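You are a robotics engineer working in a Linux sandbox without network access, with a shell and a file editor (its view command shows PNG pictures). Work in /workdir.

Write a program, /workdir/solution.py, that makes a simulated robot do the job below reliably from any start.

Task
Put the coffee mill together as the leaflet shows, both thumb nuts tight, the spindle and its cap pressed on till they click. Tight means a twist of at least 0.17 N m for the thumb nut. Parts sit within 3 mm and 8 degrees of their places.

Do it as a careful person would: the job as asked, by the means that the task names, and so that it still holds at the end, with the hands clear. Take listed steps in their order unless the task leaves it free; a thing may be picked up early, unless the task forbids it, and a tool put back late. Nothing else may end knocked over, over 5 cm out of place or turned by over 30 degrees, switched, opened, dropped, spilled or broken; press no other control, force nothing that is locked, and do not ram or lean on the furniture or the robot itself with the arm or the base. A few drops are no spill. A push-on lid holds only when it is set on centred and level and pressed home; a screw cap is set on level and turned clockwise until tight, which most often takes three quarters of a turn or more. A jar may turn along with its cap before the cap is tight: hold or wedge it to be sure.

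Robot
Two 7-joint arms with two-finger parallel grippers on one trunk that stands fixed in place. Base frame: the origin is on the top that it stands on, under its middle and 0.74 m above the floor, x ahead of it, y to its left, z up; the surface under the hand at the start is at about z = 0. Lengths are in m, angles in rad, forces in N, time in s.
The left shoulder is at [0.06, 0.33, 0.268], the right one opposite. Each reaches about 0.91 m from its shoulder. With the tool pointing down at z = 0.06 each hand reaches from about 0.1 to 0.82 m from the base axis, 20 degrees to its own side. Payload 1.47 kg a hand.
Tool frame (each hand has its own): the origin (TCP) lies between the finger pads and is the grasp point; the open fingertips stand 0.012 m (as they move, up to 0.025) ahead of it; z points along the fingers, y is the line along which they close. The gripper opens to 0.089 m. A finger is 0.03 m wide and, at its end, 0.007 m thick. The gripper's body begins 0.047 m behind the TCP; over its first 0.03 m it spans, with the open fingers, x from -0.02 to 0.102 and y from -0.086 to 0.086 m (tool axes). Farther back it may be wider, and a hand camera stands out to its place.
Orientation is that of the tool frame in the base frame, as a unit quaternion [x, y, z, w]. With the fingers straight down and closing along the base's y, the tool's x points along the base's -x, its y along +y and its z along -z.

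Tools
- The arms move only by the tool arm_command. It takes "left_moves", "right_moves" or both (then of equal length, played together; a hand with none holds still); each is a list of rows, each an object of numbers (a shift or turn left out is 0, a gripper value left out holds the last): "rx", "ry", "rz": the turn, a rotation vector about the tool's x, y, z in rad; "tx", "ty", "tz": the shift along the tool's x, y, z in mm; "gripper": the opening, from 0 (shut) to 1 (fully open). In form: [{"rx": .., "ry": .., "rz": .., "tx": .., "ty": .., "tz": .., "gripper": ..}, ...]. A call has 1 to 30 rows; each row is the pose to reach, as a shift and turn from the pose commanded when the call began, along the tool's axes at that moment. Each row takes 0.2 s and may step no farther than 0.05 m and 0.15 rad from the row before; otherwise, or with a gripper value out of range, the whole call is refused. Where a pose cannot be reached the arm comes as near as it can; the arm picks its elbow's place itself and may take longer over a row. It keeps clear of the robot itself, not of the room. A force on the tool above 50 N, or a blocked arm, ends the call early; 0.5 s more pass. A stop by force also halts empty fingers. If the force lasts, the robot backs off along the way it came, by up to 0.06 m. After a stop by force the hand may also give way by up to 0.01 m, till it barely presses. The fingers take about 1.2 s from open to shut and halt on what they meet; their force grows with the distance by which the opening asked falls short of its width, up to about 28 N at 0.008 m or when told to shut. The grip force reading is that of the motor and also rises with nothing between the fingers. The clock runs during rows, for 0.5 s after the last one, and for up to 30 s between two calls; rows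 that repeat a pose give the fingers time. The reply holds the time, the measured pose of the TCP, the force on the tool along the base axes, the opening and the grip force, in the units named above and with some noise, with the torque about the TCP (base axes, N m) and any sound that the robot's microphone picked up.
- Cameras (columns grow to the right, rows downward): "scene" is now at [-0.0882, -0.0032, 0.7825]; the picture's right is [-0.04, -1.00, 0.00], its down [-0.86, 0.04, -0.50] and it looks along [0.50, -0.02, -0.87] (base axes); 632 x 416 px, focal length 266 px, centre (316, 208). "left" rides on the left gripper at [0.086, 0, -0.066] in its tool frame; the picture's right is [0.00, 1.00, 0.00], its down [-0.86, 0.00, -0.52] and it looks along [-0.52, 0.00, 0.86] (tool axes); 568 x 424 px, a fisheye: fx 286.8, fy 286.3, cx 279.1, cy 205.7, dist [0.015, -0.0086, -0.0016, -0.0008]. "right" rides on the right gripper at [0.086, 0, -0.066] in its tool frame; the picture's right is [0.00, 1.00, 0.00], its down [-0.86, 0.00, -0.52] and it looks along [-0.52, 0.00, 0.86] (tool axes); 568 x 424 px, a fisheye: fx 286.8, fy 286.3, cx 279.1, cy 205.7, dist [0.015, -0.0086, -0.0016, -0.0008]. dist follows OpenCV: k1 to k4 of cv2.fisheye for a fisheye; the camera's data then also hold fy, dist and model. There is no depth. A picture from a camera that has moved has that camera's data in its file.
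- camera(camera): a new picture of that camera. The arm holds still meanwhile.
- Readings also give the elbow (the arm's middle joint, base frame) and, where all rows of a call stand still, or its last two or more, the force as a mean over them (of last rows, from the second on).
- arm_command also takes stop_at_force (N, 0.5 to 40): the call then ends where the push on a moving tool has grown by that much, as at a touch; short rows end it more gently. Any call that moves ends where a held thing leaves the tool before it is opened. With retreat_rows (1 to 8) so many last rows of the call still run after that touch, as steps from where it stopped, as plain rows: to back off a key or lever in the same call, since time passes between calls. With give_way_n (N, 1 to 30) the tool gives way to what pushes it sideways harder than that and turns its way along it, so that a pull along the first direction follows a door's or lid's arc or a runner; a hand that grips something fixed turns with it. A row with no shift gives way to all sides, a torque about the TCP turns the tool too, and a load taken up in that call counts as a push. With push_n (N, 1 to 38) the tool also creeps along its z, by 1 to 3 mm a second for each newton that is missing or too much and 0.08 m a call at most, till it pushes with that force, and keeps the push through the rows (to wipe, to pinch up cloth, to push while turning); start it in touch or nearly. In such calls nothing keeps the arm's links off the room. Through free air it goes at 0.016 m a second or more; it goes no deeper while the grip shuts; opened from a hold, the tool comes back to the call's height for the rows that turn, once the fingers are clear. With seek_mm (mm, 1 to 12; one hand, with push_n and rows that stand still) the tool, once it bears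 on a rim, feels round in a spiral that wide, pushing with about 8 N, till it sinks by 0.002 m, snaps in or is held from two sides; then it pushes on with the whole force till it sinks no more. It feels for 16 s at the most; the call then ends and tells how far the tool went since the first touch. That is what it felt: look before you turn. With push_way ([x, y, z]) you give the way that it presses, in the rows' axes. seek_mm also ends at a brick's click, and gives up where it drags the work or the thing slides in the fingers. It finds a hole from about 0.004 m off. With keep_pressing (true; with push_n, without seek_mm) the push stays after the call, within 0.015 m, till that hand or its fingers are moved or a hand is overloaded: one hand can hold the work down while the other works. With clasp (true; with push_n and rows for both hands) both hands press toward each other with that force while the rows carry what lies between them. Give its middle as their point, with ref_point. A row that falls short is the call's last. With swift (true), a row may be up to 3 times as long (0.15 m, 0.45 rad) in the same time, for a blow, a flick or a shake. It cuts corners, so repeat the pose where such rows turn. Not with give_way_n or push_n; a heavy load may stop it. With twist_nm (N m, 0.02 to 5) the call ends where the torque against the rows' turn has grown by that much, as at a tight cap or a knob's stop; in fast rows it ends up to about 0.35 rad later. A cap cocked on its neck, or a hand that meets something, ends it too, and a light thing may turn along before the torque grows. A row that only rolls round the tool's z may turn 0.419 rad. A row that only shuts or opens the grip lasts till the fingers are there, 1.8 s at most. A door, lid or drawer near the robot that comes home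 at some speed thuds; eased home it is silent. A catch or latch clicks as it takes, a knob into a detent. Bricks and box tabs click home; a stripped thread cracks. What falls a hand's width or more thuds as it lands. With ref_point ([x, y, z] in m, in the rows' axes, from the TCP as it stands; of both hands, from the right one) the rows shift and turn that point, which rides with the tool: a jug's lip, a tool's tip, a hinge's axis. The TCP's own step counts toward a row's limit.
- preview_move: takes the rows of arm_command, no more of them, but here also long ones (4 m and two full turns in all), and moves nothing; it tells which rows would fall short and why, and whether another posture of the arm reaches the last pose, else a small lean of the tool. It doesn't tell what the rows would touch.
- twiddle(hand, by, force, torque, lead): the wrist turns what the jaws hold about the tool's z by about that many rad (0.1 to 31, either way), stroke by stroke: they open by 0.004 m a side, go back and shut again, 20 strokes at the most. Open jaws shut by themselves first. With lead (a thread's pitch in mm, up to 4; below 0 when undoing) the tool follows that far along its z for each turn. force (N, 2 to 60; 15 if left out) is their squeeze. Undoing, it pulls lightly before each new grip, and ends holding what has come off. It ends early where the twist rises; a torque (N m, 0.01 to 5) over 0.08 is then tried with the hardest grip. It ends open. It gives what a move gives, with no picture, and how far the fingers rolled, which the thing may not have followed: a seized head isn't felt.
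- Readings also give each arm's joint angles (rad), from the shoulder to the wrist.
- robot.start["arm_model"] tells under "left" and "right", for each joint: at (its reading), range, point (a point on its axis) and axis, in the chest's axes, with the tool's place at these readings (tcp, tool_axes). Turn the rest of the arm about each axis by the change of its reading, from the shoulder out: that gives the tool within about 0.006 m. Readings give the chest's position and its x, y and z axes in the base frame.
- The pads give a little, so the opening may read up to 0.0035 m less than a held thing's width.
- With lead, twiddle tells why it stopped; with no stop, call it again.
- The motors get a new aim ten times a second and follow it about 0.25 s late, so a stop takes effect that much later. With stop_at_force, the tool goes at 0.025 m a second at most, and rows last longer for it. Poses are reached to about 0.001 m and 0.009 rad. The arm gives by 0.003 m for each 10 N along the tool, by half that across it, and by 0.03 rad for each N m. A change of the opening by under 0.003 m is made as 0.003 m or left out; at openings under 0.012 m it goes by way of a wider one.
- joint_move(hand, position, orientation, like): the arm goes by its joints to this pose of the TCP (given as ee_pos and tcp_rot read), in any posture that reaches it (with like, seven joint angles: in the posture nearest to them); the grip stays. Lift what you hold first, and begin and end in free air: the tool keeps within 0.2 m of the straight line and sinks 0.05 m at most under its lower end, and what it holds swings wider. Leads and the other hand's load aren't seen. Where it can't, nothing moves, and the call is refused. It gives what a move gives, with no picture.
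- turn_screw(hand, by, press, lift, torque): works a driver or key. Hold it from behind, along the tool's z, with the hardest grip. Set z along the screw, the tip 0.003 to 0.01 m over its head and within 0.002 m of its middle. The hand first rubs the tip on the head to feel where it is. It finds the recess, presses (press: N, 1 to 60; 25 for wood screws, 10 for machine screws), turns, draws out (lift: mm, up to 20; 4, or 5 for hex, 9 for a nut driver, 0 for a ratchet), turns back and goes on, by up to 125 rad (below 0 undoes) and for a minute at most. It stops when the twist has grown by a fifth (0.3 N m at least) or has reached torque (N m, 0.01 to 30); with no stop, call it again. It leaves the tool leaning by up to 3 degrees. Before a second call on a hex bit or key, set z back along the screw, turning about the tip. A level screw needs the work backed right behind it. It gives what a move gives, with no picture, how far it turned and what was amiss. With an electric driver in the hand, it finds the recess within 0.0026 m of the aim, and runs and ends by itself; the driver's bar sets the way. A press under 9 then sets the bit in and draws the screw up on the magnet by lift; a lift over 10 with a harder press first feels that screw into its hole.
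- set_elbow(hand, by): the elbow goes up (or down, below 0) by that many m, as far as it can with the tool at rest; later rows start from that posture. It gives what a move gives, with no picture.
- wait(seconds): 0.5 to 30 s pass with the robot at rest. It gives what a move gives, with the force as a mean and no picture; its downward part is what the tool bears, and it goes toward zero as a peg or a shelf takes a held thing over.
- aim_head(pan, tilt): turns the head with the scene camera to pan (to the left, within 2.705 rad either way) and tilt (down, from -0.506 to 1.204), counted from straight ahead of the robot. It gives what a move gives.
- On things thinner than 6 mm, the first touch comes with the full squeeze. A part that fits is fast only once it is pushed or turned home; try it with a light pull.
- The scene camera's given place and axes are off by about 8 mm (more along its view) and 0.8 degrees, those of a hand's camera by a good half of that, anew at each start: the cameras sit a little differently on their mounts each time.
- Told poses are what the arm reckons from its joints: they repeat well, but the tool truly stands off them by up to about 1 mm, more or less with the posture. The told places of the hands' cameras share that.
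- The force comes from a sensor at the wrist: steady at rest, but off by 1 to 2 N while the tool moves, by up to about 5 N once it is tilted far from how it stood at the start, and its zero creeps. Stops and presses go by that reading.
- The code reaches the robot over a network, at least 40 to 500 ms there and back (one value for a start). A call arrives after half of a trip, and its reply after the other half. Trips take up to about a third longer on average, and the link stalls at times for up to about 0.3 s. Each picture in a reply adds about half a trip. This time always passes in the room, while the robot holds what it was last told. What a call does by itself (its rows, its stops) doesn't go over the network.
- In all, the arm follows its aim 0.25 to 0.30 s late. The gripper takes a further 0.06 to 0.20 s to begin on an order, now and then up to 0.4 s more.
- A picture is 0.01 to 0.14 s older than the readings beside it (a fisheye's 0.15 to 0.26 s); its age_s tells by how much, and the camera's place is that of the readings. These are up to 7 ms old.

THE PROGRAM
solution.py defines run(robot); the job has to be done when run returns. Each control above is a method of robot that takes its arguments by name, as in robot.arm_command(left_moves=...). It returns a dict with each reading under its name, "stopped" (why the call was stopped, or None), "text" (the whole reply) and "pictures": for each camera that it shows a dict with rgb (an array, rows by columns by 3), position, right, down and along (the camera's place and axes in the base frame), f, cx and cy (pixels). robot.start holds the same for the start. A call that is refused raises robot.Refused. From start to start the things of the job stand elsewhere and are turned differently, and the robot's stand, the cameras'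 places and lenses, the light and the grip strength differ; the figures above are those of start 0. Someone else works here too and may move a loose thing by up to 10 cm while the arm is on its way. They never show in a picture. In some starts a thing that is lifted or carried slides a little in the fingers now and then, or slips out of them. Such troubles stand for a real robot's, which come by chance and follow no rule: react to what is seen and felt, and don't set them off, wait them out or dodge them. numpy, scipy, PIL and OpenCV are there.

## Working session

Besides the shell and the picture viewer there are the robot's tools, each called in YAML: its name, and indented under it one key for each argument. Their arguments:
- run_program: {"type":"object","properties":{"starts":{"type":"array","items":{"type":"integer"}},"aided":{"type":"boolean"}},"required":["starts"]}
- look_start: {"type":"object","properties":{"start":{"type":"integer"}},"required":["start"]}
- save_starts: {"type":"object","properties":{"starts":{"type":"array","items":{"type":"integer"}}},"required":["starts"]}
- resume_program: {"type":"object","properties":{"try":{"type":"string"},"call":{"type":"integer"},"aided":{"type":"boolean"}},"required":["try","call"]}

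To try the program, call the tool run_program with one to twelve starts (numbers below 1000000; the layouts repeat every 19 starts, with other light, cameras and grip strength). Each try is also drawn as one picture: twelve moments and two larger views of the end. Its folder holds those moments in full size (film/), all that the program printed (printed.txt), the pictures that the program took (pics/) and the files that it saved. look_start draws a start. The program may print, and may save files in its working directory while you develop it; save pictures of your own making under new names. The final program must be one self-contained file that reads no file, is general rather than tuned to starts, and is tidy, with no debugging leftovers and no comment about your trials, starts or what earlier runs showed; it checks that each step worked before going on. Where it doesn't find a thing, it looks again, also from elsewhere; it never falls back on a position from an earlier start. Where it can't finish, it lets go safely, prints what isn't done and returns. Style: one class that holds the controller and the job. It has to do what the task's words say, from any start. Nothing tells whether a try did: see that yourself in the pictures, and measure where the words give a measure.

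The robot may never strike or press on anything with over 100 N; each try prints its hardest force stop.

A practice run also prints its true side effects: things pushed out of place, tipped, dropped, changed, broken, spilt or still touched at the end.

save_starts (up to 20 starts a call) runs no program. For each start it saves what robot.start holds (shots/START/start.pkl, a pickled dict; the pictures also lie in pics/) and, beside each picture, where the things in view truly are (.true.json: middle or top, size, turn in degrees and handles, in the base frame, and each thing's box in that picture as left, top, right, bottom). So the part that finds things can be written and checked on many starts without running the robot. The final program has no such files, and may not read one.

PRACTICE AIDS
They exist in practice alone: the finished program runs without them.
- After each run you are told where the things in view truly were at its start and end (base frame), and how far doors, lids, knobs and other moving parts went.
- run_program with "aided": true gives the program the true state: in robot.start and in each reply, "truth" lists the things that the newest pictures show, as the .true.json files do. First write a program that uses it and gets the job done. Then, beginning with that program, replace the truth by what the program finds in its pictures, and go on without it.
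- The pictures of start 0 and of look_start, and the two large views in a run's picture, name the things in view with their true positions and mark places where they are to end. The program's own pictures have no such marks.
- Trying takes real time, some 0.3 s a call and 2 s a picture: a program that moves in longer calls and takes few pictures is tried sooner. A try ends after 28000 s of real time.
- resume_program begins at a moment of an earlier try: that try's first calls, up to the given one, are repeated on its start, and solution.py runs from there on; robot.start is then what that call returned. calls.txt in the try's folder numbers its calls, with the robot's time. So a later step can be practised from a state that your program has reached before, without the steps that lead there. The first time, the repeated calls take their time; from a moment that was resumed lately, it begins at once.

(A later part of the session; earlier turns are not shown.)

```bash
cd /workdir && cat src/l_work.py
```

```text
    # ------------------------------------------------------------ taking and setting down

    def locate(self, part, view):
        """Brings a part's pose up to date from the view before the grip; tells whether it is still there."""
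        thing, before = SHAPES[part.kind], part.pose
        about = 1e-4 if thing.round else 0.05
        if part.level:
            shifts = grid(1 if part.kind == "spindle" else 3, 1)
            scores = rating([view], part.kind, before, shifts, 1.0) - 0.01 * length(shifts)
            part.pose = fit([view], thing, shifted(before, shifts[np.argmax(scores)]), sliding(2, about), (3, 2)).pose
        else:
            part.pose = fit([view, *part.views], thing, before, [2, 2, 2, 0.1, 0.1, about], (3, 2)).pose
        score = rating([view], part.kind, part.pose)[0]
        part.pose = part.pose if part.level else self.rested(part.kind, part.pose)
        off = step_between(before, part.pose)
        print("  located", part.kind, off[:3], round(score, 2), round(part.score, 2))
        return score > min(0.45, 0.45 * part.score) and length(off[:3]) < 3.5 and length(off[3:]) < 0.1

    def close_in(self, hand, goal):
        """Comes down to goal, slowly at the end; tells whether nothing was in the way."""
        if self.glide(hand, shifted(goal, 30 * EZ)):
            self.follow(hand, [shifted(goal, h * EZ) for h in (25, 20, 15, 11, 7, 3.5, 0)], stop_at_force=6)
        return self.is_at(hand, goal, 1.8)

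    def take(self, part, plan, step):
        """Picks a part up, to fit it in a step or, with none, to set it aside."""
        hand, width = plan.hand, plan.grip.width
        self.set_fingers(hand, plan.pick.opening)
        self.travel(hand, plan.pick.first, [plan.pick.goal])
        part.sure = False
        if not self.locate(part, self.look(hand)):
            self.lose(part)
            raise Trouble("the " + part.kind + " is no longer where it was")
        goal = part.pose @ plan.pick.turn @ plan.grip.pose
        if not self.close_in(hand, goal):
            self.barred.append((hand, goal))
            raise Trouble("something is in the way of the " + part.kind)
        self.set_fingers(hand, 0)
        off = step_between(goal, self.tool(hand))
        print("  grasp off", off[:3], "opening", round(self.opening(hand), 1), width)
        if not width - 4 < self.opening(hand) < width + 2.5:
            self.set_fingers(hand, plan.pick.opening)
            self.doubt(part)
            raise Trouble("the fingers did not close on the " + part.kind)
        self.lose(part)
        held = self.held[hand] = Record(
            kind=part.kind, grip=plan.grip, hold=inverse(plan.grip.pose @ pose(off[:3] * [1, 0, 1])),
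            exact=part.level, origin=part.pose @ plan.pick.turn, step=step, spot=plan.spot, tries=0)
        held.view = self.look(hand)
        if not self.lift(hand, 55, 14):
            raise Trouble("the " + part.kind + " caught on something")

    def refit_hold(self, hand, view):
        """Sees how the part truly sits between the fingers; tells whether it has slid or swung in them."""
        held = self.held[hand]
        thing, pivot, T = SHAPES[held.kind], held.grip.pivot, view.tool @ held.hold
        about = 0.04 if held.kind == "crank" else 1e-4
        slack = [0.8, 0.5, 0.4, 1e-4, 0.008, about] if held.exact else [1.5, 0.5, 1, 1e-4, 0.03, about]
        near = fit([view], thing, T, slack, (4, 3, 2), pivot=pivot).pose
        shifts = (grid((1 if held.exact else 5, 7), 1)[:, [0, 2, 1]] - 5 * EZ) @ (T @ pivot)[:3, :3].T
        swings = [T @ pivot @ spin(a * DEG * EY) @ inverse(pivot) for a in (0, -4, 4, -8, 8, -13, 13, -18, 18)]
        rough = best_match([view], thing, swings, shifts, 1.0)
        far = fit([view], thing, rough, [1, 0.5, 2, 1e-4, 0.05, about], (3, 2, 2), pivot=pivot).pose
        holds = inverse(view.tool) @ np.array([near, far])
        now, at_first = (np.diff([rating([v], held.kind, v.tool @ H)[0] for H in holds])[0] for v in (view, held.view))
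        print("  in hand", *[step_between(T, F)[[0, 1, 2, 4, 5]] * [1, 1, 1, 57, 57] for F in (near, far)], round(now, 2), round(at_first, 2))
        slid = at_first < 0.05 and now > (0.1 if held.tries > 1 else 0.15 + 0.5 * abs(step_between(T, far)[4]))
        if slid:
            held.hold, held.exact, held.view = holds[1], False, view
            held.grip = Record(**{**vars(held.grip), "pose": inverse(held.hold)})
        else:
            step = step_between(held.hold, holds[0])
            trust = np.clip(length(step[:3]) / 2 - 0.3, 0.25, 1) if held.exact else 1
            held.hold = nudged(held.hold, trust * step)
        return slid

    def lower(self, hand, goal, rims=(0,), up=EZ, force=3.0, beyond=3.0, pace=1.3):
        """Goes down to goal and a little beyond, slowly near the rims, till it touches; gives the height left."""
        def height():
            return (self.tool(hand) - goal)[:3, 3] @ up

        heights = [height()]
        while heights[-1] > -beyond:
            heights.append(heights[-1] - (pace if any(-3.5 < heights[-1] - rim < 6 for rim in rims) else 3.5))
        self.follow(hand, [shifted(goal, h * up) for h in heights[1:]], stop_at_force=force)
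        return height()

    def let_go(self, hand, opening, rise):
        self.held[hand] = None
        self.set_fingers(hand, opening)
        self.lift(hand, rise)

    def put_away(self, hand):
        """Sets whatever a hand holds down on a free spot, as near to upright as can be, or else where it was."""
        held = self.held[hand]
        part = Record(kind=held.kind, pose=self.tool(hand) @ held.hold, score=0.0, views=[], level=False, sure=False)
        tilts = *rest_tilts(held.kind, held.grip.from_below), 180 * held.grip.from_below
        spots = [spot for spot in (held.spot, *self.free_spots(part)) if spot is not None]
        sites = [self.rest_site(hand, part, spot, tilt) for tilt, spot in itertools.product(tilts, spots)]
        sites.append(self.upright_site(hand, held.kind, shifted(held.origin, 3 * EZ), 45, (12, 6), turns=[np.eye(4)]))
        for site in sites:
            stance = self.stance(site, held.grip)
            if stance:
                self.travel(hand, stance.first, [stance.goal])
                self.lower(hand, site.pose @ stance.turn @ inverse(held.hold), (-3, 3), force=2.5, beyond=7)
                part.pose = self.tool(hand) @ held.hold
                self.loose.append(part)
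                self.set_aside.add(part.kind)
                return self.let_go(hand, stance.opening, 50)
        raise Trouble("there is no free spot for the " + held.kind)

    def drag_out(self, part):
        """Draws a part that no grip gets at into the open, under the shut fingertips; tells whether it could."""
        things = self.things([part])
        touches = [T for T in fingertips_at(top_of(part))
                   if clearance(hand_body(0), line(T, shifted(T, 45 * EZ)), things, 2) >= 2]
        for shift in self.drags(part)[:8]:
            free = [T for T in touches if clearance(hand_body(0), line(T, shifted(T, shift)), things, 2) >= 2]
            with suppress(NoWay):
                hand, k = self.approach([[shifted(T, by) for by in (45 * EZ, 10 * EZ, shift)] for T in free], 0)
                part.sure = False
                if self.lower(hand, free[k], (0, 4), beyond=5) > -4.5:
                    self.lift(hand, -2, 1)
                    self.glide(hand, shifted(self.tool(hand), shift), 5, stop_at_force=12)
                    part.pose = shifted(part.pose, (self.tool(hand) - free[k])[:3, 3] * [1, 1, 0])
                print("  dragged", shift, self.tool(hand)[:3, 3] - free[k][:3, 3])
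                self.lift(hand, 45)
                return True
        return False

    def tip_over(self, part):
        """Pushes a flat-sided part that lies on its side so that it falls upright; tells whether it could."""
        thing, way = SHAPES[part.kind], -unit(part.pose[:3, 2] * [1, 1, 0])
        if thing.round or abs(part.pose[2, 2]) > 0.7:
            return False
        height, things = np.ptp(thing.hull[:, 1]), self.things([part])
        back, forth = -(0.35 * height + 24) * way, (0.35 * height + 4) * way
        ways = [[shifted(T, by) for by in (back + 45 * EZ, back, forth)]
                for T in fingertips_at(top_of(part) - 4.5 * EZ)]
        ways = [poses for poses in ways if clearance(hand_body(0), line(*poses[1:]), things, 2) >= 2]
        with suppress(NoWay):
            hand, k = self.approach(ways, 0)
            part.sure = False
            if self.close_in(hand, ways[k][1]):
                self.glide(hand, ways[k][2], 5, stop_at_force=8)
                part.pose = shifted(part.pose, 0.8 * height * way)
            print("  tipped", self.tool(hand)[:3, 3] - ways[k][2][:3, 3])
            self.lift(hand, 45)
            return True
        return False

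    # ------------------------------------------------------------ fitting parts to the case

    def mill_solids(self, hand, view, without=()):
        """The parts on the case and in the hand, which may hide things from a view."""
        held = self.held[hand]
        solids = [s for o in self.mill(without)[1:] for s in o.solids]
        return solids + (placed(SHAPES[held.kind].solids, view.tool @ held.hold) if held else [])

    def refit_case(self, hand, view):
        found = fit([view], SHAPES["case"], self.case, sliding(2, 0.01), (4, 2, 2), self.mill_solids(hand, view))
        print("  case", step_between(self.case, found.pose)[[0, 1, 5]] * [1, 1, 57], round(found.support, 2))
        if found.support < 0.28:
            self.case_in_doubt = True
            raise Trouble("the case is not where it was")
        self.case = found.pose

    def find_case_again(self):
        views = self.look_round(self.case[:3, 3] + 60 * EZ, 330, 22, 2)
        if not views:
            raise Trouble("no place to look at the case from")
        poses = [self.case @ spin(EZ * a * DEG) for a in range(-44, 45, 4)]
        rough = best_match(views, SHAPES["case"], poses, grid(110, 4), 1.5)
        self.case = fit(views, SHAPES["case"], rough, sliding(4, 0.05), (4, 3, 2)).pose
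        self.case_in_doubt = False

    def fit_crank(self, views, others):
        """Finds which way the crank points, as it turns freely on the spindle."""
        droop = BARE_DROOP if "cap" in self.to_do() else CAPPED_DROOP
        poses = [self.case @ hanging_crank(a * DEG, droop) for a in range(-40, 41, 2)]
        rough = best_match(views, SHAPES["crank"], poses, np.zeros((1, 3)), 1.0)
        return fit(views, SHAPES["crank"], rough, [0.3, 0.3, 0.5, 1e-4, 0.01, 0.04], (3, 2), others, HUB)

    def feel_in(self, hand, name, goal, up, spread):
        """Lowers the held part to goal, and tells whether it is on.

        Where the part rubs it is pushed a little harder, and a round one may slide the rest of the
        way by itself. Where it lands on a rim it is tried again where the hole most likely is. The
        grip goes gently, since the crank levers on the cap.
        """
        across = unit(goal[:3, 1] - (goal[:3, 1] @ up) * up)
        axes = np.c_[np.cross(across, up), across, up]
        rims, (force, pace) = STEPS[name].rims, (2.5, 0.8) if name == "grip" else (3.0, 1.3)

        def place():
            return (self.tool(hand) - goal)[:3, 3] @ axes

        aim, landings, left, pushes, undone = np.zeros(3), [], 0, 0, self.to_do()
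        for _ in range(16):
            left = self.lower(hand, shifted(goal, axes @ aim), [*rims, left], up, force, pace=pace)
            print("  poke", aim[:2], place()[:2], round(left, 1), self.force(hand) @ axes, self.snapped)
            if left < 4 or self.snapped and name in PRESSES:
                return True
            if left > rims[0] + 4 or self.to_do() != undone or self.is_barred(hand, goal):
                break
            if pushes > 2 and left < rims[-2] - 7:
                return SHAPES[STEPS[name].kind].round
            if left < rims[0] and np.abs(rims[:-1] - left).min() > 3.6 and pushes < 3:
                self.glide(hand, shifted(self.tool(hand), -min(8, left - 1) * up), pace, stop_at_force=2.2 * force)
                aim, pushes = place() * [1, 1, 0], pushes + 1
                continue
            landings = [(a, p) for a, p in landings if abs(p[2] - left) < 4.5] + [(aim, place())]
            aim = likely_hole(*map(np.array, zip(*landings)), spread)
            self.follow(hand, [shifted(goal, axes @ (place() + 2 * EZ)),
                               shifted(goal, axes @ (aim + (left + 4) * EZ))], stop_at_force=5)
        return False

    def press(self, hand, forces):
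        """Pushes straight down, harder each time, till something clicks home."""
        for force in forces:
            if not self.snapped:
                self.lift(hand, -4 - 0.4 * force, 0.8, stop_at_force=force)
                print("  pressed", force, self.snapped, self.force(hand))

    def thread_on(self, hand, name, stance):
        """Brings the held part down onto its seat and lets it go there."""
        held, way = self.held[hand], STEPS[name].way

        def goal(height=0.0):
            return self.seat(name) @ pose(height * EZ) @ stance.turn @ inverse(held.hold)

        self.travel(hand, goal(way + HOVER), [goal()])
        view = self.look(hand)
        self.refit_case(hand, view)
        if self.refit_hold(hand, view):
            return
        if name == "grip":
            crank = self.fit_crank([view], self.mill_solids(hand, view, ["crank"]))
            print("  crank", step_between(self.case @ hanging_crank(0, CAPPED_DROOP), crank.pose) * [1, 1, 1, 57, 57, 57], round(crank.support, 2))
            self.built["crank"].pose = inverse(self.case) @ crank.pose
        self.snapped = False
        self.follow(hand, [goal(way + h) for h in (15, 11, 7)], stop_at_force=5)
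        up = self.seat(name)[:3, 2]
        on = self.feel_in(hand, name, goal(), up, held.tries * (1 if held.exact else 1.5))
        if on and name in PRESSES:
            self.press(hand, PRESSES[name])
            on = self.snapped or name in self.set_aside
        if not on:
            left = (self.tool(hand) - goal())[:3, 3] @ up
            self.glide(hand, shifted(self.tool(hand), max(way + HOVER - left, 10) * up), 10)
            raise Trouble("the " + held.kind + " would not go on")
        clicked = self.snapped
        self.last_seen[held.kind] = self.seat(name)[:3, 3]
        above = SHAPES[held.kind].hull[:, 2].max() - held.grip.pivot[2, 3]
        self.let_go(hand, stance.opening, max(way + 10, above + 25))
        if self.check_seat(name, [self.look(hand)]) and name in PRESSES:
            self.built[name].home = clicked

    def check_seat(self, name, views):
        """Takes a part as built in if the views show it on its seat, and tells whether they do."""
        kind, seat = STEPS[name].kind, self.seat(name)
        others = [s for o in self.mill() for s in o.solids]
        if name == "crank":
            found = self.fit_crank(views, others)
            seat = found.pose
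        else:
            about = 1e-4 if SHAPES[kind].round else 0.03
            found = fit(views, SHAPES[kind], seat, [0.7, 0.7, 1, 0.01, 0.01, about], (4, 3, 2), others)
        print("  seated", step_between(self.seat(name), found.pose)[[0, 1, 2, 4, 5]] * [1, 1, 1, 57, 57], round(found.support, 2), found.count)
        if found.support > 0.3:
            self.built[name] = Record(kind=kind, pose=inverse(self.case) @ seat, home=kind not in (*PRESSES, "nut"))
        return found.support > 0.3

    def slide_drawer_in(self, hand, stance):
        """Sets the drawer's far edge on the case's ledge, slides it half in and lets it go."""
        held, edge = self.held[hand], pose(SHAPES["drawer"].hull[:, 0].max() * EX)

        def goal(out, up, aside=0.0):
            dip = np.interp(out, (ALL_OUT - 35, ALL_OUT - 18), (0, 1.5 * DEG))
            return self.drawer_at(out, up, aside) @ edge @ spin(dip * EY) @ inverse(edge) @ inverse(held.hold)

        self.travel(hand, goal(ALL_OUT, 45), [goal(HALF_OUT, 0)])
        view = self.look(hand)
        self.refit_case(hand, view)
        if self.refit_hold(hand, view):
            return
        self.follow(hand, [goal(ALL_OUT, up) for up in (38, 31, 24, 17, 12)], stop_at_force=5)
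        floor = self.lower(hand, goal(ALL_OUT, 0), beyond=4)
        if floor > 9:
            self.barred.append((hand, goal(HALF_OUT, 0)))
            raise Trouble("the drawer does not come down to its ledge")
        floor = 0 if floor < -3.5 else floor
        for up, aside in ((0, 0), (-0.8, 0), (0.8, 0), (0, 1.5), (0, -1.5)):
            self.follow(hand, [goal(ALL_OUT + 2, floor + up + 2, aside), goal(ALL_OUT, floor + up, aside)])
            outs = [*np.arange(ALL_OUT - 2, ALL_OUT - 17, -2), *np.linspace(ALL_OUT - 20, HALF_OUT, 10)]
            out = ALL_OUT
            for force in (5, 8, 10):
                self.follow(hand, [goal(o, floor + up, aside) for o in outs if o < out], stop_at_force=force)
                out = (goal(0, 0) - self.tool(hand))[:3, 3] @ self.case[:3, 1]
                print("  in", round(floor, 1), up, aside, round(out - HALF_OUT, 1), self.force(hand) @ self.case[:3, :3])
                if out < HALF_OUT + 12:
                    self.built["drawer"] = Record(kind="drawer", home=False,
                                                  pose=inverse(self.case) @ self.drawer_at(out))
                    return self.let_go(hand, stance.opening, 45)
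                if out > ALL_OUT - 16:
                    break
            self.glide(hand, goal(ALL_OUT, floor + up, aside), 8)
        self.lift(hand, 45)
        raise Trouble("the drawer would not go in")

    def deliver(self, hand):
        """Fits the held part in; one that is in the way or will not go in this grip is set down."""
        held = self.held[hand]
        patience = 2 if abs(held.grip.lean) > 30 else 3
        stance = held.step and held.tries < patience and self.stance(self.place_site(hand, held.step), held.grip)
        held.tries += 1
        if not stance:
            self.put_away(hand)
        elif held.step == "drawer":
            self.slide_drawer_in(hand, stance)
        else:
            self.thread_on(hand, held.step, stance)

    # ------------------------------------------------------------ pushing, pressing and screwing home

    def approach(self, ways, opening):
        """Takes a free hand to the start of the easiest of several ways; gives the hand and the way's number."""
        options = []
        for hand in HANDS:
            obstacles = self.obstacles(hand)
            for k, way in enumerate([] if self.held[hand] else ways):
                free = clearance(hand_body(opening), way[:2], obstacles, 3) >= 3
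                plan = free and self.posture(hand, way, obstacles)
                if plan:
                    change = 0.3 * length(plan.joints - self.joints(hand)) + 0.5 * angle_between(way[0][:3, 2], -EZ)
                    options.append((plan.cost + change + (hand != self.busy), hand, k))
        if not options:
            raise NoWay("no hand gets there")
        _, hand, k = min(options)
        self.set_fingers(hand, opening)
        self.travel(hand, ways[k][0], ways[k][1:])
        return hand, k

    def push_drawer_home(self):
        """Pushes the drawer's knob with shut fingers till the drawer stops."""
        drawer, inward = self.built["drawer"], self.case[:3, 1]
        out = STEPS["drawer"].pose[1, 3] - drawer.pose[1, 3] + 9

        def pusher(axes, out, up=0.0):
            points = hand_body(0).points @ axes.T
            height = 21 - points[:, 2].min()
            front = (points[points[:, 2] + height < 36] @ inward).max()
            knob = apply(self.drawer_at(out), SHAPES["drawer"].hull[:, 0].min() * EX)
            return pose(knob * [1, 1, 0] - front * inward + (height + up) * EZ, axes)

        choices = [tool_axes(heading_of(inward) + a * DEG, lean * DEG) for a, lean in (
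            (0, 0), (180, 0), (90, 0), (-90, 0), (0, -20), (180, 20), (0, 14), (180, -14), (0, 30), (180, -30))]
        choices = [axes for axes in choices if clearance(hand_body(0), [pusher(axes, -2)], self.mill(["drawer"])) > 4]
        hand, k = self.approach([[pusher(axes, out, 45), pusher(axes, out), pusher(axes, 0)] for axes in choices], 0)
        axes = choices[k]
        if not self.close_in(hand, pusher(axes, out)):
            drawer.pose = shifted(drawer.pose, -10 * EY)
            raise Trouble("something is in the way of the drawer's knob")
        for force in (4, 9):
            if out > 2.5:
                outs = np.linspace(out - 3, -8, int(out / 3) + 3)
                self.follow(hand, [pusher(axes, o) for o in outs], stop_at_force=force)
                out = (pusher(axes, 0) - self.tool(hand))[:3, 3] @ inward
                print("  pushed", round(out, 1), self.force(hand))
        drawer.pose = shifted(STEPS["drawer"].pose, -out * EY)
        self.follow(hand, [pusher(axes, out + 8, up) for up in (0, 25, 60)])
        if not -6.5 < out < 3:
            raise Trouble("the drawer did not go home")
        drawer.pose = STEPS["drawer"].pose

    def over(self, name, height, opening):
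        """Brings a free hand over a built part; gives it and its pose with the fingertips at a height on the part."""
        def goal(heading):
            at = apply(self.case @ self.built[name].pose, height * EZ)
            return pose(at + tip_reach(min(opening, 24)) * EZ, tool_axes(heading * DEG))

        hand, k = self.approach([[shifted(goal(a), h * EZ) for h in (45, 25, 0)] for a in range(0, 360, 15)], opening)
        self.refit_case(hand, self.look(hand))
        return hand, goal(15 * k)

    def press_from_above(self):
        """Presses the spindle's top, or the cap on it, with shut fingers till it clicks."""
        name = "cap" if "cap" in self.built else "spindle"
        hand, goal = self.over(name, SHAPES[name].hull[:, 2].max(), 0)
        self.snapped = False
        self.glide(hand, shifted(goal, 20 * EZ), 12)
        self.lower(hand, goal, (0, 6))
        self.press(hand, (22, 32))
        print("  on top", (self.tool(hand) - goal)[2, 3])
        home = self.snapped or abs((self.tool(hand) - goal)[2, 3]) < 2
        self.lift(hand, 30)
        if not home:
            raise Trouble("the " + name + " did not click")

    def screw(self, name, turns):
        """Turns a thumb nut down its post by so many turns or till it is tight; tells whether it is."""
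        nut = self.built[name]
        hand, goal = self.over(name, 5, 38)
        if not self.close_in(hand, goal):
            raise Trouble("something is in the way of the thumb nut")
        self.set_fingers(hand, 0)
        if abs(self.opening(hand) - WAISTS["nut"][0]) > 3:
            del self.built[name]
            self.let_go(hand, 38, 45)
            raise Trouble("the thumb nut is not on its post")
        angle, twist = 2 * np.pi * turns, 0.0
        while angle > 0.2 and twist < 0.8 * TIGHT:
            reply = self.call("twiddle", hand=hand, by=float(min(angle, 31)), torque=TIGHT, lead=PITCH)
            rolled, why = reply.get("fingers rolled", 0.0), str(reply["stopped"])
            angle -= max(rolled, 1.0)
            nut.pose[2, 3] = max(nut.pose[2, 3] - PITCH * rolled / (2 * np.pi), NUT_DOWN)
            twist = TIGHT if "torque asked" in why else max(map(float, re.findall(r"([\d.]+) N m", why)), default=0)
            print("  twiddled", name, rolled, reply["strokes"], reply["stopped"], round(nut.pose[2, 3], 2))
        tight = twist >= 0.8 * TIGHT
        if tight and nut.pose[2, 3] > NUT_DOWN + 2.5:
            self.call("twiddle", hand=hand, by=-2 * np.pi, lead=-PITCH)
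            nut.pose[2, 3], tight = nut.pose[2, 3] + PITCH, False
        self.let_go(hand, 38, 45)
        return tight

    def drive_home(self, name):
        """Makes a part that is in its place fast. The nuts are drawn up in turn, so that the bridge stays level."""
        if name == "drawer":
            self.push_drawer_home()
        elif name in PRESSES:
            self.press_from_above()
        elif name == "first nut":
            self.screw(name, (self.built[name].pose[2, 3] - NUT_DOWN - 0.6) / PITCH)
        elif not all(self.screw(nut, 8) for nut in (name, "first nut", name)):
            raise Trouble("a thumb nut did not get tight")
        self.built[name].home = True

    # ------------------------------------------------------------ the job

    def advance(self, name):
        """Does the next thing that a step needs while its part is loose: a search, a closer look or a grip."""
        kind, seat = STEPS[name].kind, self.seat(name)[:3, 3]
        if kind in self.missing() and length((self.last_seen.get(kind, seat + 99) - seat)[:2]) < 30:
            if self.check_seat(name, self.look_round(seat + 10 * EZ, 170, 45, 2)):
                return
        part = self.fetch(name)
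        if not part.sure:
            return self.inspect(part)
        for mover, plan, step in self.moves(name, part):
            if not mover.sure:
                return self.inspect(mover)
            if plan:
                print("  plan", name, "|", mover.kind, step, plan.hand, plan.grip.lean, plan.grip.pivot[2, 3], round(plan.cost, 1))
                return self.take(mover, plan, step)
        self.barred.clear()
        if part.score < 0.5 or not (self.tip_over(part) or self.drag_out(part)):
            self.doubt(part)
            raise Trouble("no grip was found for the " + kind)

    def to_do(self):
        return [name for name in STEPS if name not in self.built or not self.built[name].home]

    def work_on(self, name):
        holder = next((hand for hand in HANDS if self.held[hand]), None)
        if self.unseen:
            self.survey()
        elif self.case_in_doubt:
            self.find_case_again()
        elif holder:
            self.deliver(holder)
        elif name in self.built:
            self.drive_home(name)
        else:
            self.advance(name)

    def assemble(self):
        """Works through the leaflet's steps, getting over troubles on the way, and says what is left undone."""
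        efforts, troubles = Counter(), Counter()
        while self.to_do():
            name = self.to_do()[0]
            efforts[name] += 1
            if efforts[name] > 50 or troubles[name] > 15:
                break
            if efforts[name] == 1:
                self.barred.clear()
            try:
                self.work_on(name)
            except Trouble as trouble:
                troubles[name] += 1
                print(f"Trouble at {self.now['time_s']:.0f} s, with the {name}: {trouble}.")
                with suppress(Trouble):
                    self.rise(self.busy)
        for hand, _ in itertools.product(HANDS, range(2)):
            with suppress(Trouble):
                if self.held[hand]:
                    self.put_away(hand)
                self.park(hand)
        print("Not done: " + ", ".join(self.to_do()) if self.to_do() else "The coffee mill is put together.")
```

```bash
cd /workdir && cat src/a_head.py src/c_parts.py src/f_zgrips.py src/k_handle.py
```

```text
import itertools
import re
from collections import Counter
from contextlib import suppress
from functools import lru_cache
from types import SimpleNamespace as Record

import cv2
import numpy as np
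from scipy import ndimage, optimize, spatial
from scipy.spatial.transform import Rotation

EX, EY, EZ = np.eye(3)
DEG = np.pi / 180


# ---------------------------------------------------------------- rigid motions

def pose(at=(0, 0, 0), axes=None):
    T = np.eye(4)
    T[:3, 3] = at
    if axes is not None:
        T[:3, :3] = axes
    return T


def turn(vector):
    return Rotation.from_rotvec(np.asarray(vector, float)).as_matrix()


def turn_of(R):
    return Rotation.from_matrix(R[:3, :3]).as_rotvec()


def spin(vector):
    return pose(axes=turn(vector))


def shifted(T, by):
    return pose(by) @ T


def nudged(T, step):
    """T shifted by step[:3] and turned by step[3:], both along its own axes."""
    return T @ pose(step[:3], turn(step[3:]))


def inverse(T):
    return pose(-T[:3, :3].T @ T[:3, 3], T[:3, :3].T)


def step_between(A, B):
    D = inverse(A) @ B
    return np.r_[D[:3, 3], turn_of(D)]


def apply(T, points):
    return np.asarray(points, float) @ T[:3, :3].T + T[:3, 3]


def length(v):
    return np.sqrt(np.sum(np.square(v), -1))


def unit(v):
    v = np.asarray(v, float)
    return v / (length(v)[..., None] + 1e-12)


def level_way(heading):
    return np.array([np.cos(heading), np.sin(heading), 0.0])


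def heading_of(v):
    return np.arctan2(v[1], v[0])


def angle_between(a, b):
    return np.arccos(np.clip(unit(a) @ unit(b), -1, 1))


def swing(a, b):
    """The least turn that takes direction a to direction b."""
    axis = np.cross(a, b)
    if length(axis) < 1e-9:
        axis = np.cross(a, EX if abs(unit(a)[0]) < 0.9 else EY)
    return turn(unit(axis) * angle_between(a, b))


def upright(T, height=0.0):
    """The level pose at this height that is most like T."""
    return pose((T[0, 3], T[1, 3], height), turn(EZ * heading_of(T[:3, 0])))


def tool_axes(heading, lean=0.0):
    """Fingers down, the camera's side toward heading; lean tips the wrist toward that side."""
    x = level_way(heading)
    return np.c_[x, np.cross(-EZ, x), -EZ] @ turn(-lean * EY)


# ---------------------------------------------------------------- the mill and what lies around it

POST = 44.0
BOARD = block((-125, 125), (-110, 110), (0, 8), "blue")
KNOB = pose((0, 0, 17.5)) @ spin(-EY * np.pi / 2)

# The case's x runs from post to post and its drawer opens toward -y. Each part's z points up as it
# is to sit, from its underside.
SHAPES = {
    "case": shape(
        block((-64.7, 64.7), (-64.7, 64.7), (5, 11), "green"),
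        block((-52.3, -29.6), (-51.5, 51.5), (11, 53.8), "green"),
        block((29.6, 52.3), (-51.5, 51.5), (11, 53.8), "green"),
        block((-29.6, 29.6), (40, 51.5), (11, 53.8), "green"),
        block((-55.75, 55.75), (-55.75, 55.75), (53.8, 60.2), "green"),
        tube((60.2, 71.4), 30.7, "dark", bore=24.9),
        tube((60.2, 71.4), 8.65, "dark", bore=4.2),
        *[tube((60.2, 142.9), 2.6, "steel", frame=pose((x, 0, 0))) for x in (-POST, POST)], gap=3),
    "drawer": shape(
        block((-19, 67), (-28, 28), (0, 3.5), "wood"),
        block((-19, 67), (-28, -24.7), (3.5, 36.5), "wood"),
        block((-19, 67), (24.7, 28), (3.5, 36.5), "wood"),
        block((63.7, 67), (-24.7, 24.7), (3.5, 36.5), "wood"),
        block((-19, -15.7), (-24.7, 24.7), (3.5, 36.5), "wood"),
        block((-24, -19), (-29, 29), (0, 38), "brown"),
        tube((24, 32.5), 3.4, "brass", frame=KNOB), tube((32.5, 41.5), 7.3, "brass", frame=KNOB), gap=3),
    "spindle": shape(tube((0, 109.5), 3.8, "steel"), gap=2),
    "cone": shape(tube((0, 14.7), (15, 9.3), "dark", bore=4.6), tube((14.7, 23.8), 9.2, "dark", bore=4.6)),
    "ring": shape(tube((0, 23.8), 23.8, "steel", bore=18.7), gap=2),
    "spring": shape(tube((0, 21.2), 6.9, "steel", bore=4.9)),
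    "washer": shape(tube((0, 3.6), 11.8, "brass", bore=4.8)),
    "hopper": shape(tube((0, 14), 30.1, "copper", bore=24.6), tube((14, 50.4), 30.1, "copper", bore=28.3),
                    gap=2.5),
    "bridge": shape(drilled(block((-56.3, 56.3), (-12, 12), (0, 6.8), "green"),
                            (-POST, 3.7), (0, 4.6), (POST, 3.7)), gap=2),
    "nut": shape(tube((0, 4), 6.5, "brass", bore=3.4), tube((4, 14), 12.1, "brass", bore=3.4)),
    "collar": shape(tube((0, 17.6), 14.9, "dark", bore=4.6)),
    "crank": shape(tube((0, 11.8), 9.9, "steel", bore=4.4), block((8, 82.6), (-5, 5), (3, 5.5), "steel"),
                   tube((5.5, 25), 2.7, "steel", frame=pose((76, 0, 0))), gap=2),
    "cap": shape(tube((0, 10.6), 8.55, "brass", bore=4), tube((10.6, 13.2), 6.5, "brass"),
                 tube((13.2, 16.8), (8.55, 5.5), "brass")),
    "grip": shape(tube((0, 12), (9.5, 8.4), "brown", bore=3.3), tube((12, 23.3), (8.4, 12.25), "brown"),
                  tube((23.3, 30.2), 12.25, "brown"), tube((30.2, 35), (12.25, 7), "brown")),
    "board": shape(BOARD, gap=4),
    "burr board": shape(
        BOARD, tube((8, 33.5), 13, "blue", bore=4.6, frame=pose((80, 80, 0))),
        tube((8, 18), 3.5, "blue", frame=pose((-5, 5, 0))), tube((8, 19.5), 3.5, "blue", frame=pose((-5, -70, 0))),
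        tube((8, 16), 7, "blue", frame=pose((-5, -70, 0))), gap=4),
    "crank board": shape(
        BOARD, *[block((x - 2.7, x + 2.7), (y - 15, y + 15), (8, 16), "blue")
                 for x, y in ((-67, 80), (-23, 80), (-84, -70), (-22, -70))],
        tube((8, 20), 2.4, "blue", frame=pose((85, -69, 0))), gap=4),
    "table": shape(block((-403, 403), (-603, 603), (-1, 0), "wood"), gap=20),
    "leaflet": shape(*placed([block((0, 1), (-210, 210), (0, 302), "paper")], spin(EY * 29.3 * DEG)), gap=10),
}

# The parts that come on a stand of their own, with their places on each board.
STANDS = {"burr board": {"spindle": (80, 80, 8), "spring": (-5, 5, 8), "washer": (-5, -70, 16)},
          "crank board": {"bridge": (-45, 80, 16)}}

# The leaflet's steps in order: where each part is to sit on the case, and the heights of its underside
# at which it has to pass a rim on its way down.
STEPS = {name: Record(kind=name.split()[-1], pose=pose(at, turn(EZ * np.pi / 2 * (name == "drawer"))),
                      rims=np.array([*rims, at[2]]) - at[2], way=max([*rims, at[2]]) - at[2])
         for name, at, *rims in (
             ("drawer", (0, -33, 12)), ("spindle", (0, 0, 60), 71.4), ("cone", (0, 0, 72), 169.5),
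             ("ring", (0, 0, 60.3), 169.5, 71.4), ("spring", (0, 0, 96), 169.5), ("washer", (0, 0, 117.6), 169.5),
             ("hopper", (0, 0, 72), 169.5, 83), ("bridge", (0, 0, 122.3), 169.5, 143),
             ("first nut", (-POST, 0, 135.2), 143), ("second nut", (POST, 0, 135.2), 143),
             ("collar", (0, 0, 129.4), 169.5), ("crank", (0, 0, 147.3), 169.5), ("cap", (0, 0, 160.3), 169.5),
             ("grip", (76, 0, 152.8), 172.3))}
HOVER = 19.0

# How far the drawer stands out when it is set on the case's ledge, and when it is let go.
ALL_OUT, HALF_OUT = 95.0, 41.0
GRIP_SEAT = inverse(STEPS["crank"].pose) @ STEPS["grip"].pose
HUB = pose(5.9 * EZ)

# The crank's hub has play on the spindle, so its arm hangs by these angles: bare, and under the cap.
BARE_DROOP, CAPPED_DROOP = 5.5 * DEG, 2.4 * DEG

# The posts' pitch, the height of a thumb nut that is down on the bridge, and the twist to tighten it to.
PITCH, NUT_DOWN, TIGHT = 1.0, 129.2, 0.25

# The parts that click home, with the forces to try on them while they are in the fingers.
PRESSES = {"spindle": (18,), "cap": (12, 18)}

# Where each part is held: its width between the fingers, and the heights that have this width.
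WAISTS = {"drawer": (56.3, 8, 36), "spindle": (8, 52, 100), "cone": (18.4, 18, 23.8), "ring": (47.6, 0, 23.8),
          "spring": (14, 0, 22), "washer": (23.6, 0, 3.6), "hopper": (60.2, 0, 50), "bridge": (24, 0, 6.8),
          "nut": (24.2, 4, 14), "collar": (29.8, 0, 17.6), "crank": (19.8, 0, 11.8), "cap": (17.1, 0, 13),
          "grip": (24.5, 22, 31)}
CONE_FOOT = 29.5, 0, 5.5
SAME_BOTH_ENDS = ("spindle", "ring", "spring", "washer", "collar", "bridge")


def middle_of(part):
    return apply(part.pose, SHAPES[part.kind].middle)


def top_of(part):
    hull = apply(part.pose, SHAPES[part.kind].hull)
    return hull[hull[:, 2] > hull[:, 2].max() - 1].mean(0)


def end_over_end(kind):
    middle = pose(SHAPES[kind].middle)
    return middle @ spin(EY * np.pi) @ inverse(middle)


def hanging_crank(heading, droop):
    """The crank's pose on the case, with the rim of its hub on the collar."""
    return STEPS["crank"].pose @ pose(9.9 * droop * EZ) @ HUB @ spin(heading * EZ) @ spin(droop * EY) @ inverse(HUB)


def odd_tilts(kind):
    """The tilts besides upright at which a part may be found."""
    return {"drawer": (10, -10, 90, -90), "crank": (180, 90, -90), "bridge": (90,), "spindle": (90,),
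            "spring": (30, 90), "washer": (20,), "hopper": (12, 90, 180), "ring": (18, 90),
            "collar": (24, 48, 90)}.get(kind, (24, 48, 90, 180))
# ---------------------------------------------------------------- ways to hold a part

LEANS = (0, 9, 14, -14, 19, 25, -25, 35, -35, 45, -45, -55)


def turnings(kind):
    """The turns that leave a part as it is: about its own z and, for some, end over end."""
    step = 15 if SHAPES[kind].round else 180 if kind == "bridge" else 360
    flips = [np.eye(4), end_over_end(kind)] if kind in SAME_BOTH_ENDS else [np.eye(4)]
    return [flip @ spin(EZ * a * DEG) for flip in flips for a in range(0, 360, step)]


def rest_tilts(kind, from_below):
    """The tilts at which a part may be set down; one that is upside down is righted by stages."""
    return (90,) if kind == "spindle" else (75, 90, 120) if from_below else (0, 90)


@lru_cache(None)
def grips(kind, from_below=False):
    """Tool poses in a part's frame that close across its waist, the best ones first.

    Each has its pivot: a frame between the pads, with the part's z and the fingers closing along y.
    """
    width, low, high = CONE_FOOT if from_below and kind == "cone" else WAISTS[kind]
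    tip, span = tip_reach(width), high - low
    waist = np.outer(np.linspace(low, high, 49), EZ)
    flip = pose((low + high) * EZ, turn(np.pi * EY)) if from_below else np.eye(4)
    heights = [low - 3, low - 1.5, *(high - d for d in (48, 36, 27, 20, 15, 12, 9, 7, 5.5) if d < span), low]
    sides = np.arange(0, 360, {"crank": 30, "drawer": 180}.get(kind, 360)) * DEG
    lengthwise = itertools.product(sides, LEANS, heights, (0, 10, -10), [0])
    crosswise = itertools.product(sides, (65, -65, 78, -78, 90, -90, 104, -104), [(low + high) / 2], (0, 10, -10),
                                  {min(width / 2 - 1.5, 7), 2})
    found = []
    for side, lean, height, aside, depth in (*lengthwise, *crosswise):
        G = flip @ pose(height * EZ, tool_axes(side, lean * DEG)) @ pose((aside * np.sign(lean), 0, depth - tip))
        x, _, z = apply(inverse(G), waist).T
        between = (np.abs(x) < 14) & (z < tip + 0.01) & (z > tip - 36)
        overlap = span * between.mean()
        if (overlap >= min(5.0, 0.9 * span) and (lean or not aside) and (span < 12 or height >= low)
                and clearance(hand_body(round(width + 2)), [G], [part_body(kind)], 1) > 0.2):
            firmness = min(overlap + max(0, low - height), 30)
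            cost = (0.25 * bool(lean) + abs(lean) / 25 + 0.015 * abs(aside) + 5 / firmness
                    + 0.4 * abs(np.sin(side)) + 0.2 * (depth == 2))
            found.append(Record(pose=G, width=width, side=side, lean=lean, cost=cost, from_below=from_below,
                                pivot=pose(waist[between].mean(0), turn(side * EZ))))
    return sorted(found, key=lambda g: g.cost)


def fingertips_at(point):
    """Poses in which the shut fingers have their lowest edge at a point."""
    for heading, lean in itertools.product(range(0, 360, 30), (0, 20, -20, 35)):
        axes = tool_axes(heading * DEG, lean * DEG)
        points = hand_body(0).points @ axes.T
        yield pose(point - points[points[:, 2] < points[:, 2].min() + 0.5].mean(0), axes)


def likely_hole(aims, landings, spread):
    """Where to try next, after a part aimed at some points has landed on a rim at others.

    The hole is near the first aim but under none of the landings, and since rims are rounded a part
    sinks the deeper the nearer to the hole it lands.
    """
    spots = grid(4, 0.2) + aims[0]

    def caught(at):
        return 0.85 * np.exp(-(length((spots - at)[:, :2]) / 0.65) ** 4)

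    odds = (1 + length((spots - aims[0]) / [0.9, 0.55, 1] / spread) ** 2 / 6) ** -4
    for aim, at in zip(aims, landings):
        odds *= (1 - caught(at)) * (1 - 0.5 * caught(aim))
    heights = landings[:, 2]
    misses = heights - 0.65 * np.minimum(length((spots[:, None] - landings)[..., :2]), 3)
    odds *= 0.2 + np.exp(len(heights) * (heights.var() - misses.var(1)) / (2 * 0.38 ** 2))
    return max(spots[odds >= 0.05 * odds.max()], key=lambda spot: odds @ caught(spot))
    # ------------------------------------------------------------ planning a grip

    def site(self, hand, kind, T, way_in, spare, turns=None, without=()):
        """A place where a hand is to close on a part or let it go.

        way_in lists the shifts through which the hand comes, spare the openings beyond the waist
        that it may have, and turns the changes of the part's pose that do as well.
        """
        return Record(hand=hand, pose=T, way_in=way_in, spare=spare, turns=turns or turnings(kind), reach={},
                      obstacles=self.obstacles(hand, without))

    def upright_site(self, hand, kind, T, rise, spare=(9, 5), **options):
        way_in = [h * EZ for h in np.linspace(rise, 0, int(rise / 14) + 2)]
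        return self.site(hand, kind, T, way_in, spare, **options)

    def place_site(self, hand, name, without=()):
        step = STEPS[name]
        if name != "drawer":
            return self.upright_site(hand, step.kind, self.seat(name), step.way + HOVER, without=without)
        way_in = [self.case[:3, :3] @ (0, HALF_OUT - out, up)
                  for out, up in ((ALL_OUT, 60), (ALL_OUT, 30), (ALL_OUT, 0), (68, 0), (HALF_OUT, 0))]
        return self.site(hand, name, self.drawer_at(HALF_OUT), way_in, (9,), without=without)

    def rest_site(self, hand, part, spot, tilt):
        """A site just over a spot, for the part at this tilt and turned any way."""
        thing, poses = SHAPES[part.kind], []
        for side in {tilt, -tilt}:
            T = spin(EY * side * DEG) @ pose(-thing.middle)
            T[2, 3] += 3 - apply(T, thing.hull)[:, 2].min()
            poses += [pose(spot, turn(EZ * a * DEG)) @ T for a in range(0, 360, 15)]
        return self.upright_site(hand, part.kind, poses[0], 45, (12, 7), without=[part],
                                 turns=[inverse(poses[0]) @ T for T in poses])

    def seat(self, name):
        """The pose in which a part is to sit."""
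        return self.case @ (self.built["crank"].pose @ GRIP_SEAT if name == "grip" else STEPS[name].pose)

    def drawer_at(self, out, up=0.0, aside=0.0):
        return self.case @ shifted(STEPS["drawer"].pose, (aside, -out, up))

    def stance(self, site, grip):
        """The best way to stand at a site with this grip, or None."""
        def reached(T):
            poses = [shifted(T, by) for by in (site.way_in[0] + 70 * EZ, site.way_in[0], 0 * EZ)]
            return T[2, 2] < (0.1 if T[2, 3] > 70 else -0.5) and self.posture(site.hand, poses, site.obstacles)

        goals = [site.pose @ turned @ grip.pose for turned in site.turns]
        if (grip.side, grip.lean) not in site.reach:
            plans = map(reached, goals)
            site.reach[grip.side, grip.lean] = sorted((plan.cost, k) for k, plan in enumerate(plans) if plan)
        best = None
        for awkward, k in site.reach[grip.side, grip.lean]:
            if best and best.cost < awkward + 0.12:
                break
            poses = [shifted(goals[k], by) for by in site.way_in]
            for extra in site.spare:
                opening = round(grip.width + extra)
                load = hand_body(opening)
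                if clearance(load, poses[-1:], site.obstacles, 1) < 0.4:
                    continue
                gap = clearance(load, poses, site.obstacles[1:], 8)
                cost = awkward + 0.8 / (max(gap, 0) + 0.6) + 0.04 * (site.spare[0] - extra)
                if (gap >= 0.4 and (best is None or cost < best.cost) and reached(goals[k])
                        and any(way_out(load, poses[0], h, site.obstacles) is not None for h in (220, 300))):
                    best = Record(cost=cost, turn=site.turns[k], opening=opening, goal=goals[k], first=poses[0])
                if gap > 3:
                    break
        return best

    def plan(self, part, target, choices=None, without=()):
        """The hand and grip with which a part is best taken from where it lies to a site, or None."""
        best = None
        for rank, hand in enumerate(sorted(HANDS, key=lambda h: length(shoulder(h) - part.pose[:3, 3]))):
            source = self.upright_site(hand, part.kind, part.pose, 55, (14, 9, 6), without=without)
            site = target(hand)
            for grip in choices or grips(part.kind):
                cost = grip.cost + 0.4 * rank
                if best and best.cost < cost + 0.3:
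                    break
                pick = self.stance(source, grip)
                place = pick and self.stance(site, grip)
                if place and (best is None or cost + pick.cost + place.cost < best.cost):
                    best = Record(cost=cost + pick.cost + place.cost, hand=hand, grip=grip, pick=pick,
                                  end=site.pose @ place.turn, spot=None)
        return best

    def ground(self, points):
        """The height of the table or board under points."""
        over = [np.all(np.abs(apply(inverse(T), points)[..., :2]) < BOARD.half[:2], -1) for T in self.boards]
        return 2 * BOARD.half[2] * np.any([np.zeros(np.shape(points)[:-1], bool), *over], 0)

    def drawer_path(self):
        """The drawer at places along its way into the case."""
        return [self.drawer_at(out, 0.5) for out in np.linspace(ALL_OUT, 0, 6)]

    def free_spots(self, part):
        """Flat, free places within easy reach where a part could be set down, the best ones first."""
        things, thing = self.things(), SHAPES[part.kind]
        if "drawer" not in self.built:
            things += [moved(part_body("drawer"), T) for T in self.drawer_path()]
        spots = apply(self.table, grid((320, 520), 20))
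        gaps = spatial.cKDTree(np.concatenate([t.points[:, :2] for t in things])).query(spots[:, :2])[0]
        gaps -= length(thing.hull - thing.middle).max()
        reach = np.min([length(spots - shoulder(hand) * [1, 1, 0]) for hand in HANDS], 0)
        tall = [s for t in (*self.room, *self.fixtures[:1], *FRAME) for s in t.solids]
        cramped = np.maximum(0, 160 + depth_in_any(tall, spots + 200 * EZ))
        cost = (length(spots - part.pose[:3, 3]) / 250 + np.abs(reach - 300) / 100 + 40 / np.clip(gaps, 1, 60)
                + np.maximum(0, 190 - length(spots - self.case[:3, 3])) / 50 + cramped / 30)
        x, y, _ = apply(inverse(self.leaflet), spots).T
        cost[(gaps < 8) | (spots[:, 0] < 120) | (x > -50) & (np.abs(y) < 280)] = np.inf
        spots[:, 2] = self.ground(spots)
        for _ in range(6):
            spot = spots[np.argmin(cost)]
            if np.isfinite(cost.min()):
                yield spot
            cost[length(spots - spot) < 90] = np.inf

    def drags(self, part):
        """Shifts by which a part could slide into the open, the best ones first; it is not to roll."""
        things, own = self.things([part]), part_body(part.kind)
        rims = np.concatenate([t.points for t in things])
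        rims = spatial.cKDTree(rims[rims[:, 2] > apply(part.pose, own.points)[:, 2].min() + 3, :2])
        solids = [s for t in (*things, *self.room[1:]) for s in t.solids]
        raised, found = shifted(part.pose, 2 * EZ), []
        least = min(clearance(own, [raised], things, 1), 0) - 1
        for heading, distance in itertools.product(range(0, 360, 10), (25, 50, 75, 100)):
            way = level_way(heading * DEG)
            if clearance(own, line(raised, shifted(raised, distance * way), 8), things, 1) > least:
                end = middle_of(part) + distance * way
                room = min(rims.query(end[:2])[0] / 35, 1) + min(-depth_in_any(solids, end + 65 * EZ) / 100, 1)
                rolling, upsetting = abs(np.cross(part.pose[:3, 2], way)[2]), part.pose[:3, 2] @ way
                found.append((distance / 400 + 0.5 * rolling + 0.1 * upsetting - room, distance * way))
        return [shift for _, shift in sorted(found, key=lambda item: item[0])]

    def plan_aside(self, part, name=None, without=()):
        """A plan to set a part down on a free spot, as near to upright as can be.

        With the name of its step, the spot is one from which it is easily taken on to its seat.
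        """
        up, plans = part.pose[2, 2], []
        for tilt in rest_tilts(part.kind, up < -0.5):
            for spot in self.free_spots(part) if up < 0.5 or not tilt else ():
                plan = self.plan(part, lambda hand: self.rest_site(hand, part, spot, tilt),
                                 grips(part.kind, up < -0.5), without)
                if plan:
                    there = Record(kind=part.kind, pose=shifted(plan.end, -3 * EZ))
                    onward = name and not tilt and self.plan(there, lambda hand: self.place_site(hand, name, [part]))
                    plan.spot, plan.onward = spot, onward.cost if onward else 20
                    if not name or tilt or plan.onward < 2:
                        return plan
                    plans.append(plan)
            if plans:
                return min(plans, key=lambda plan: plan.cost + plan.onward)
        return None

    def moves(self, name, part):
        """What could be moved next, the best first: the part to its seat, or it or another out of the way."""
        def straight(*without):
            return self.plan(part, lambda hand: self.place_site(hand, name, [part, *without]), without=without)

        others = [p for p in self.loose if p is not part]
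        near = [p for p in others if length(middle_of(p) - middle_of(part)) < 100]
        if name == "drawer":
            gaps = [clearance(part_body(name), self.drawer_path(), [moved(part_body(p.kind), p.pose)], 60)
                    for p in others]
            yield from ((p, self.plan_aside(p), None) for p, gap in zip(others, gaps) if gap < 5)
            near += [p for p, gap in zip(others, gaps) if gap < 60]
        direct = straight()
        aside = (not direct or direct.cost > 4.5) and self.plan_aside(part, name)
        if direct and not (aside and aside.onward < direct.cost - 1.5):
            yield part, direct, name
        elif not direct:
            yield from ((p, self.plan_aside(p), None) for p in near if straight(p))
        yield part, aside, None
        if straight(*near) or self.plan_aside(part, without=near):
            yield from ((p, self.plan_aside(p), None) for p in sorted(near, key=lambda p: p.kind in self.set_aside))
```

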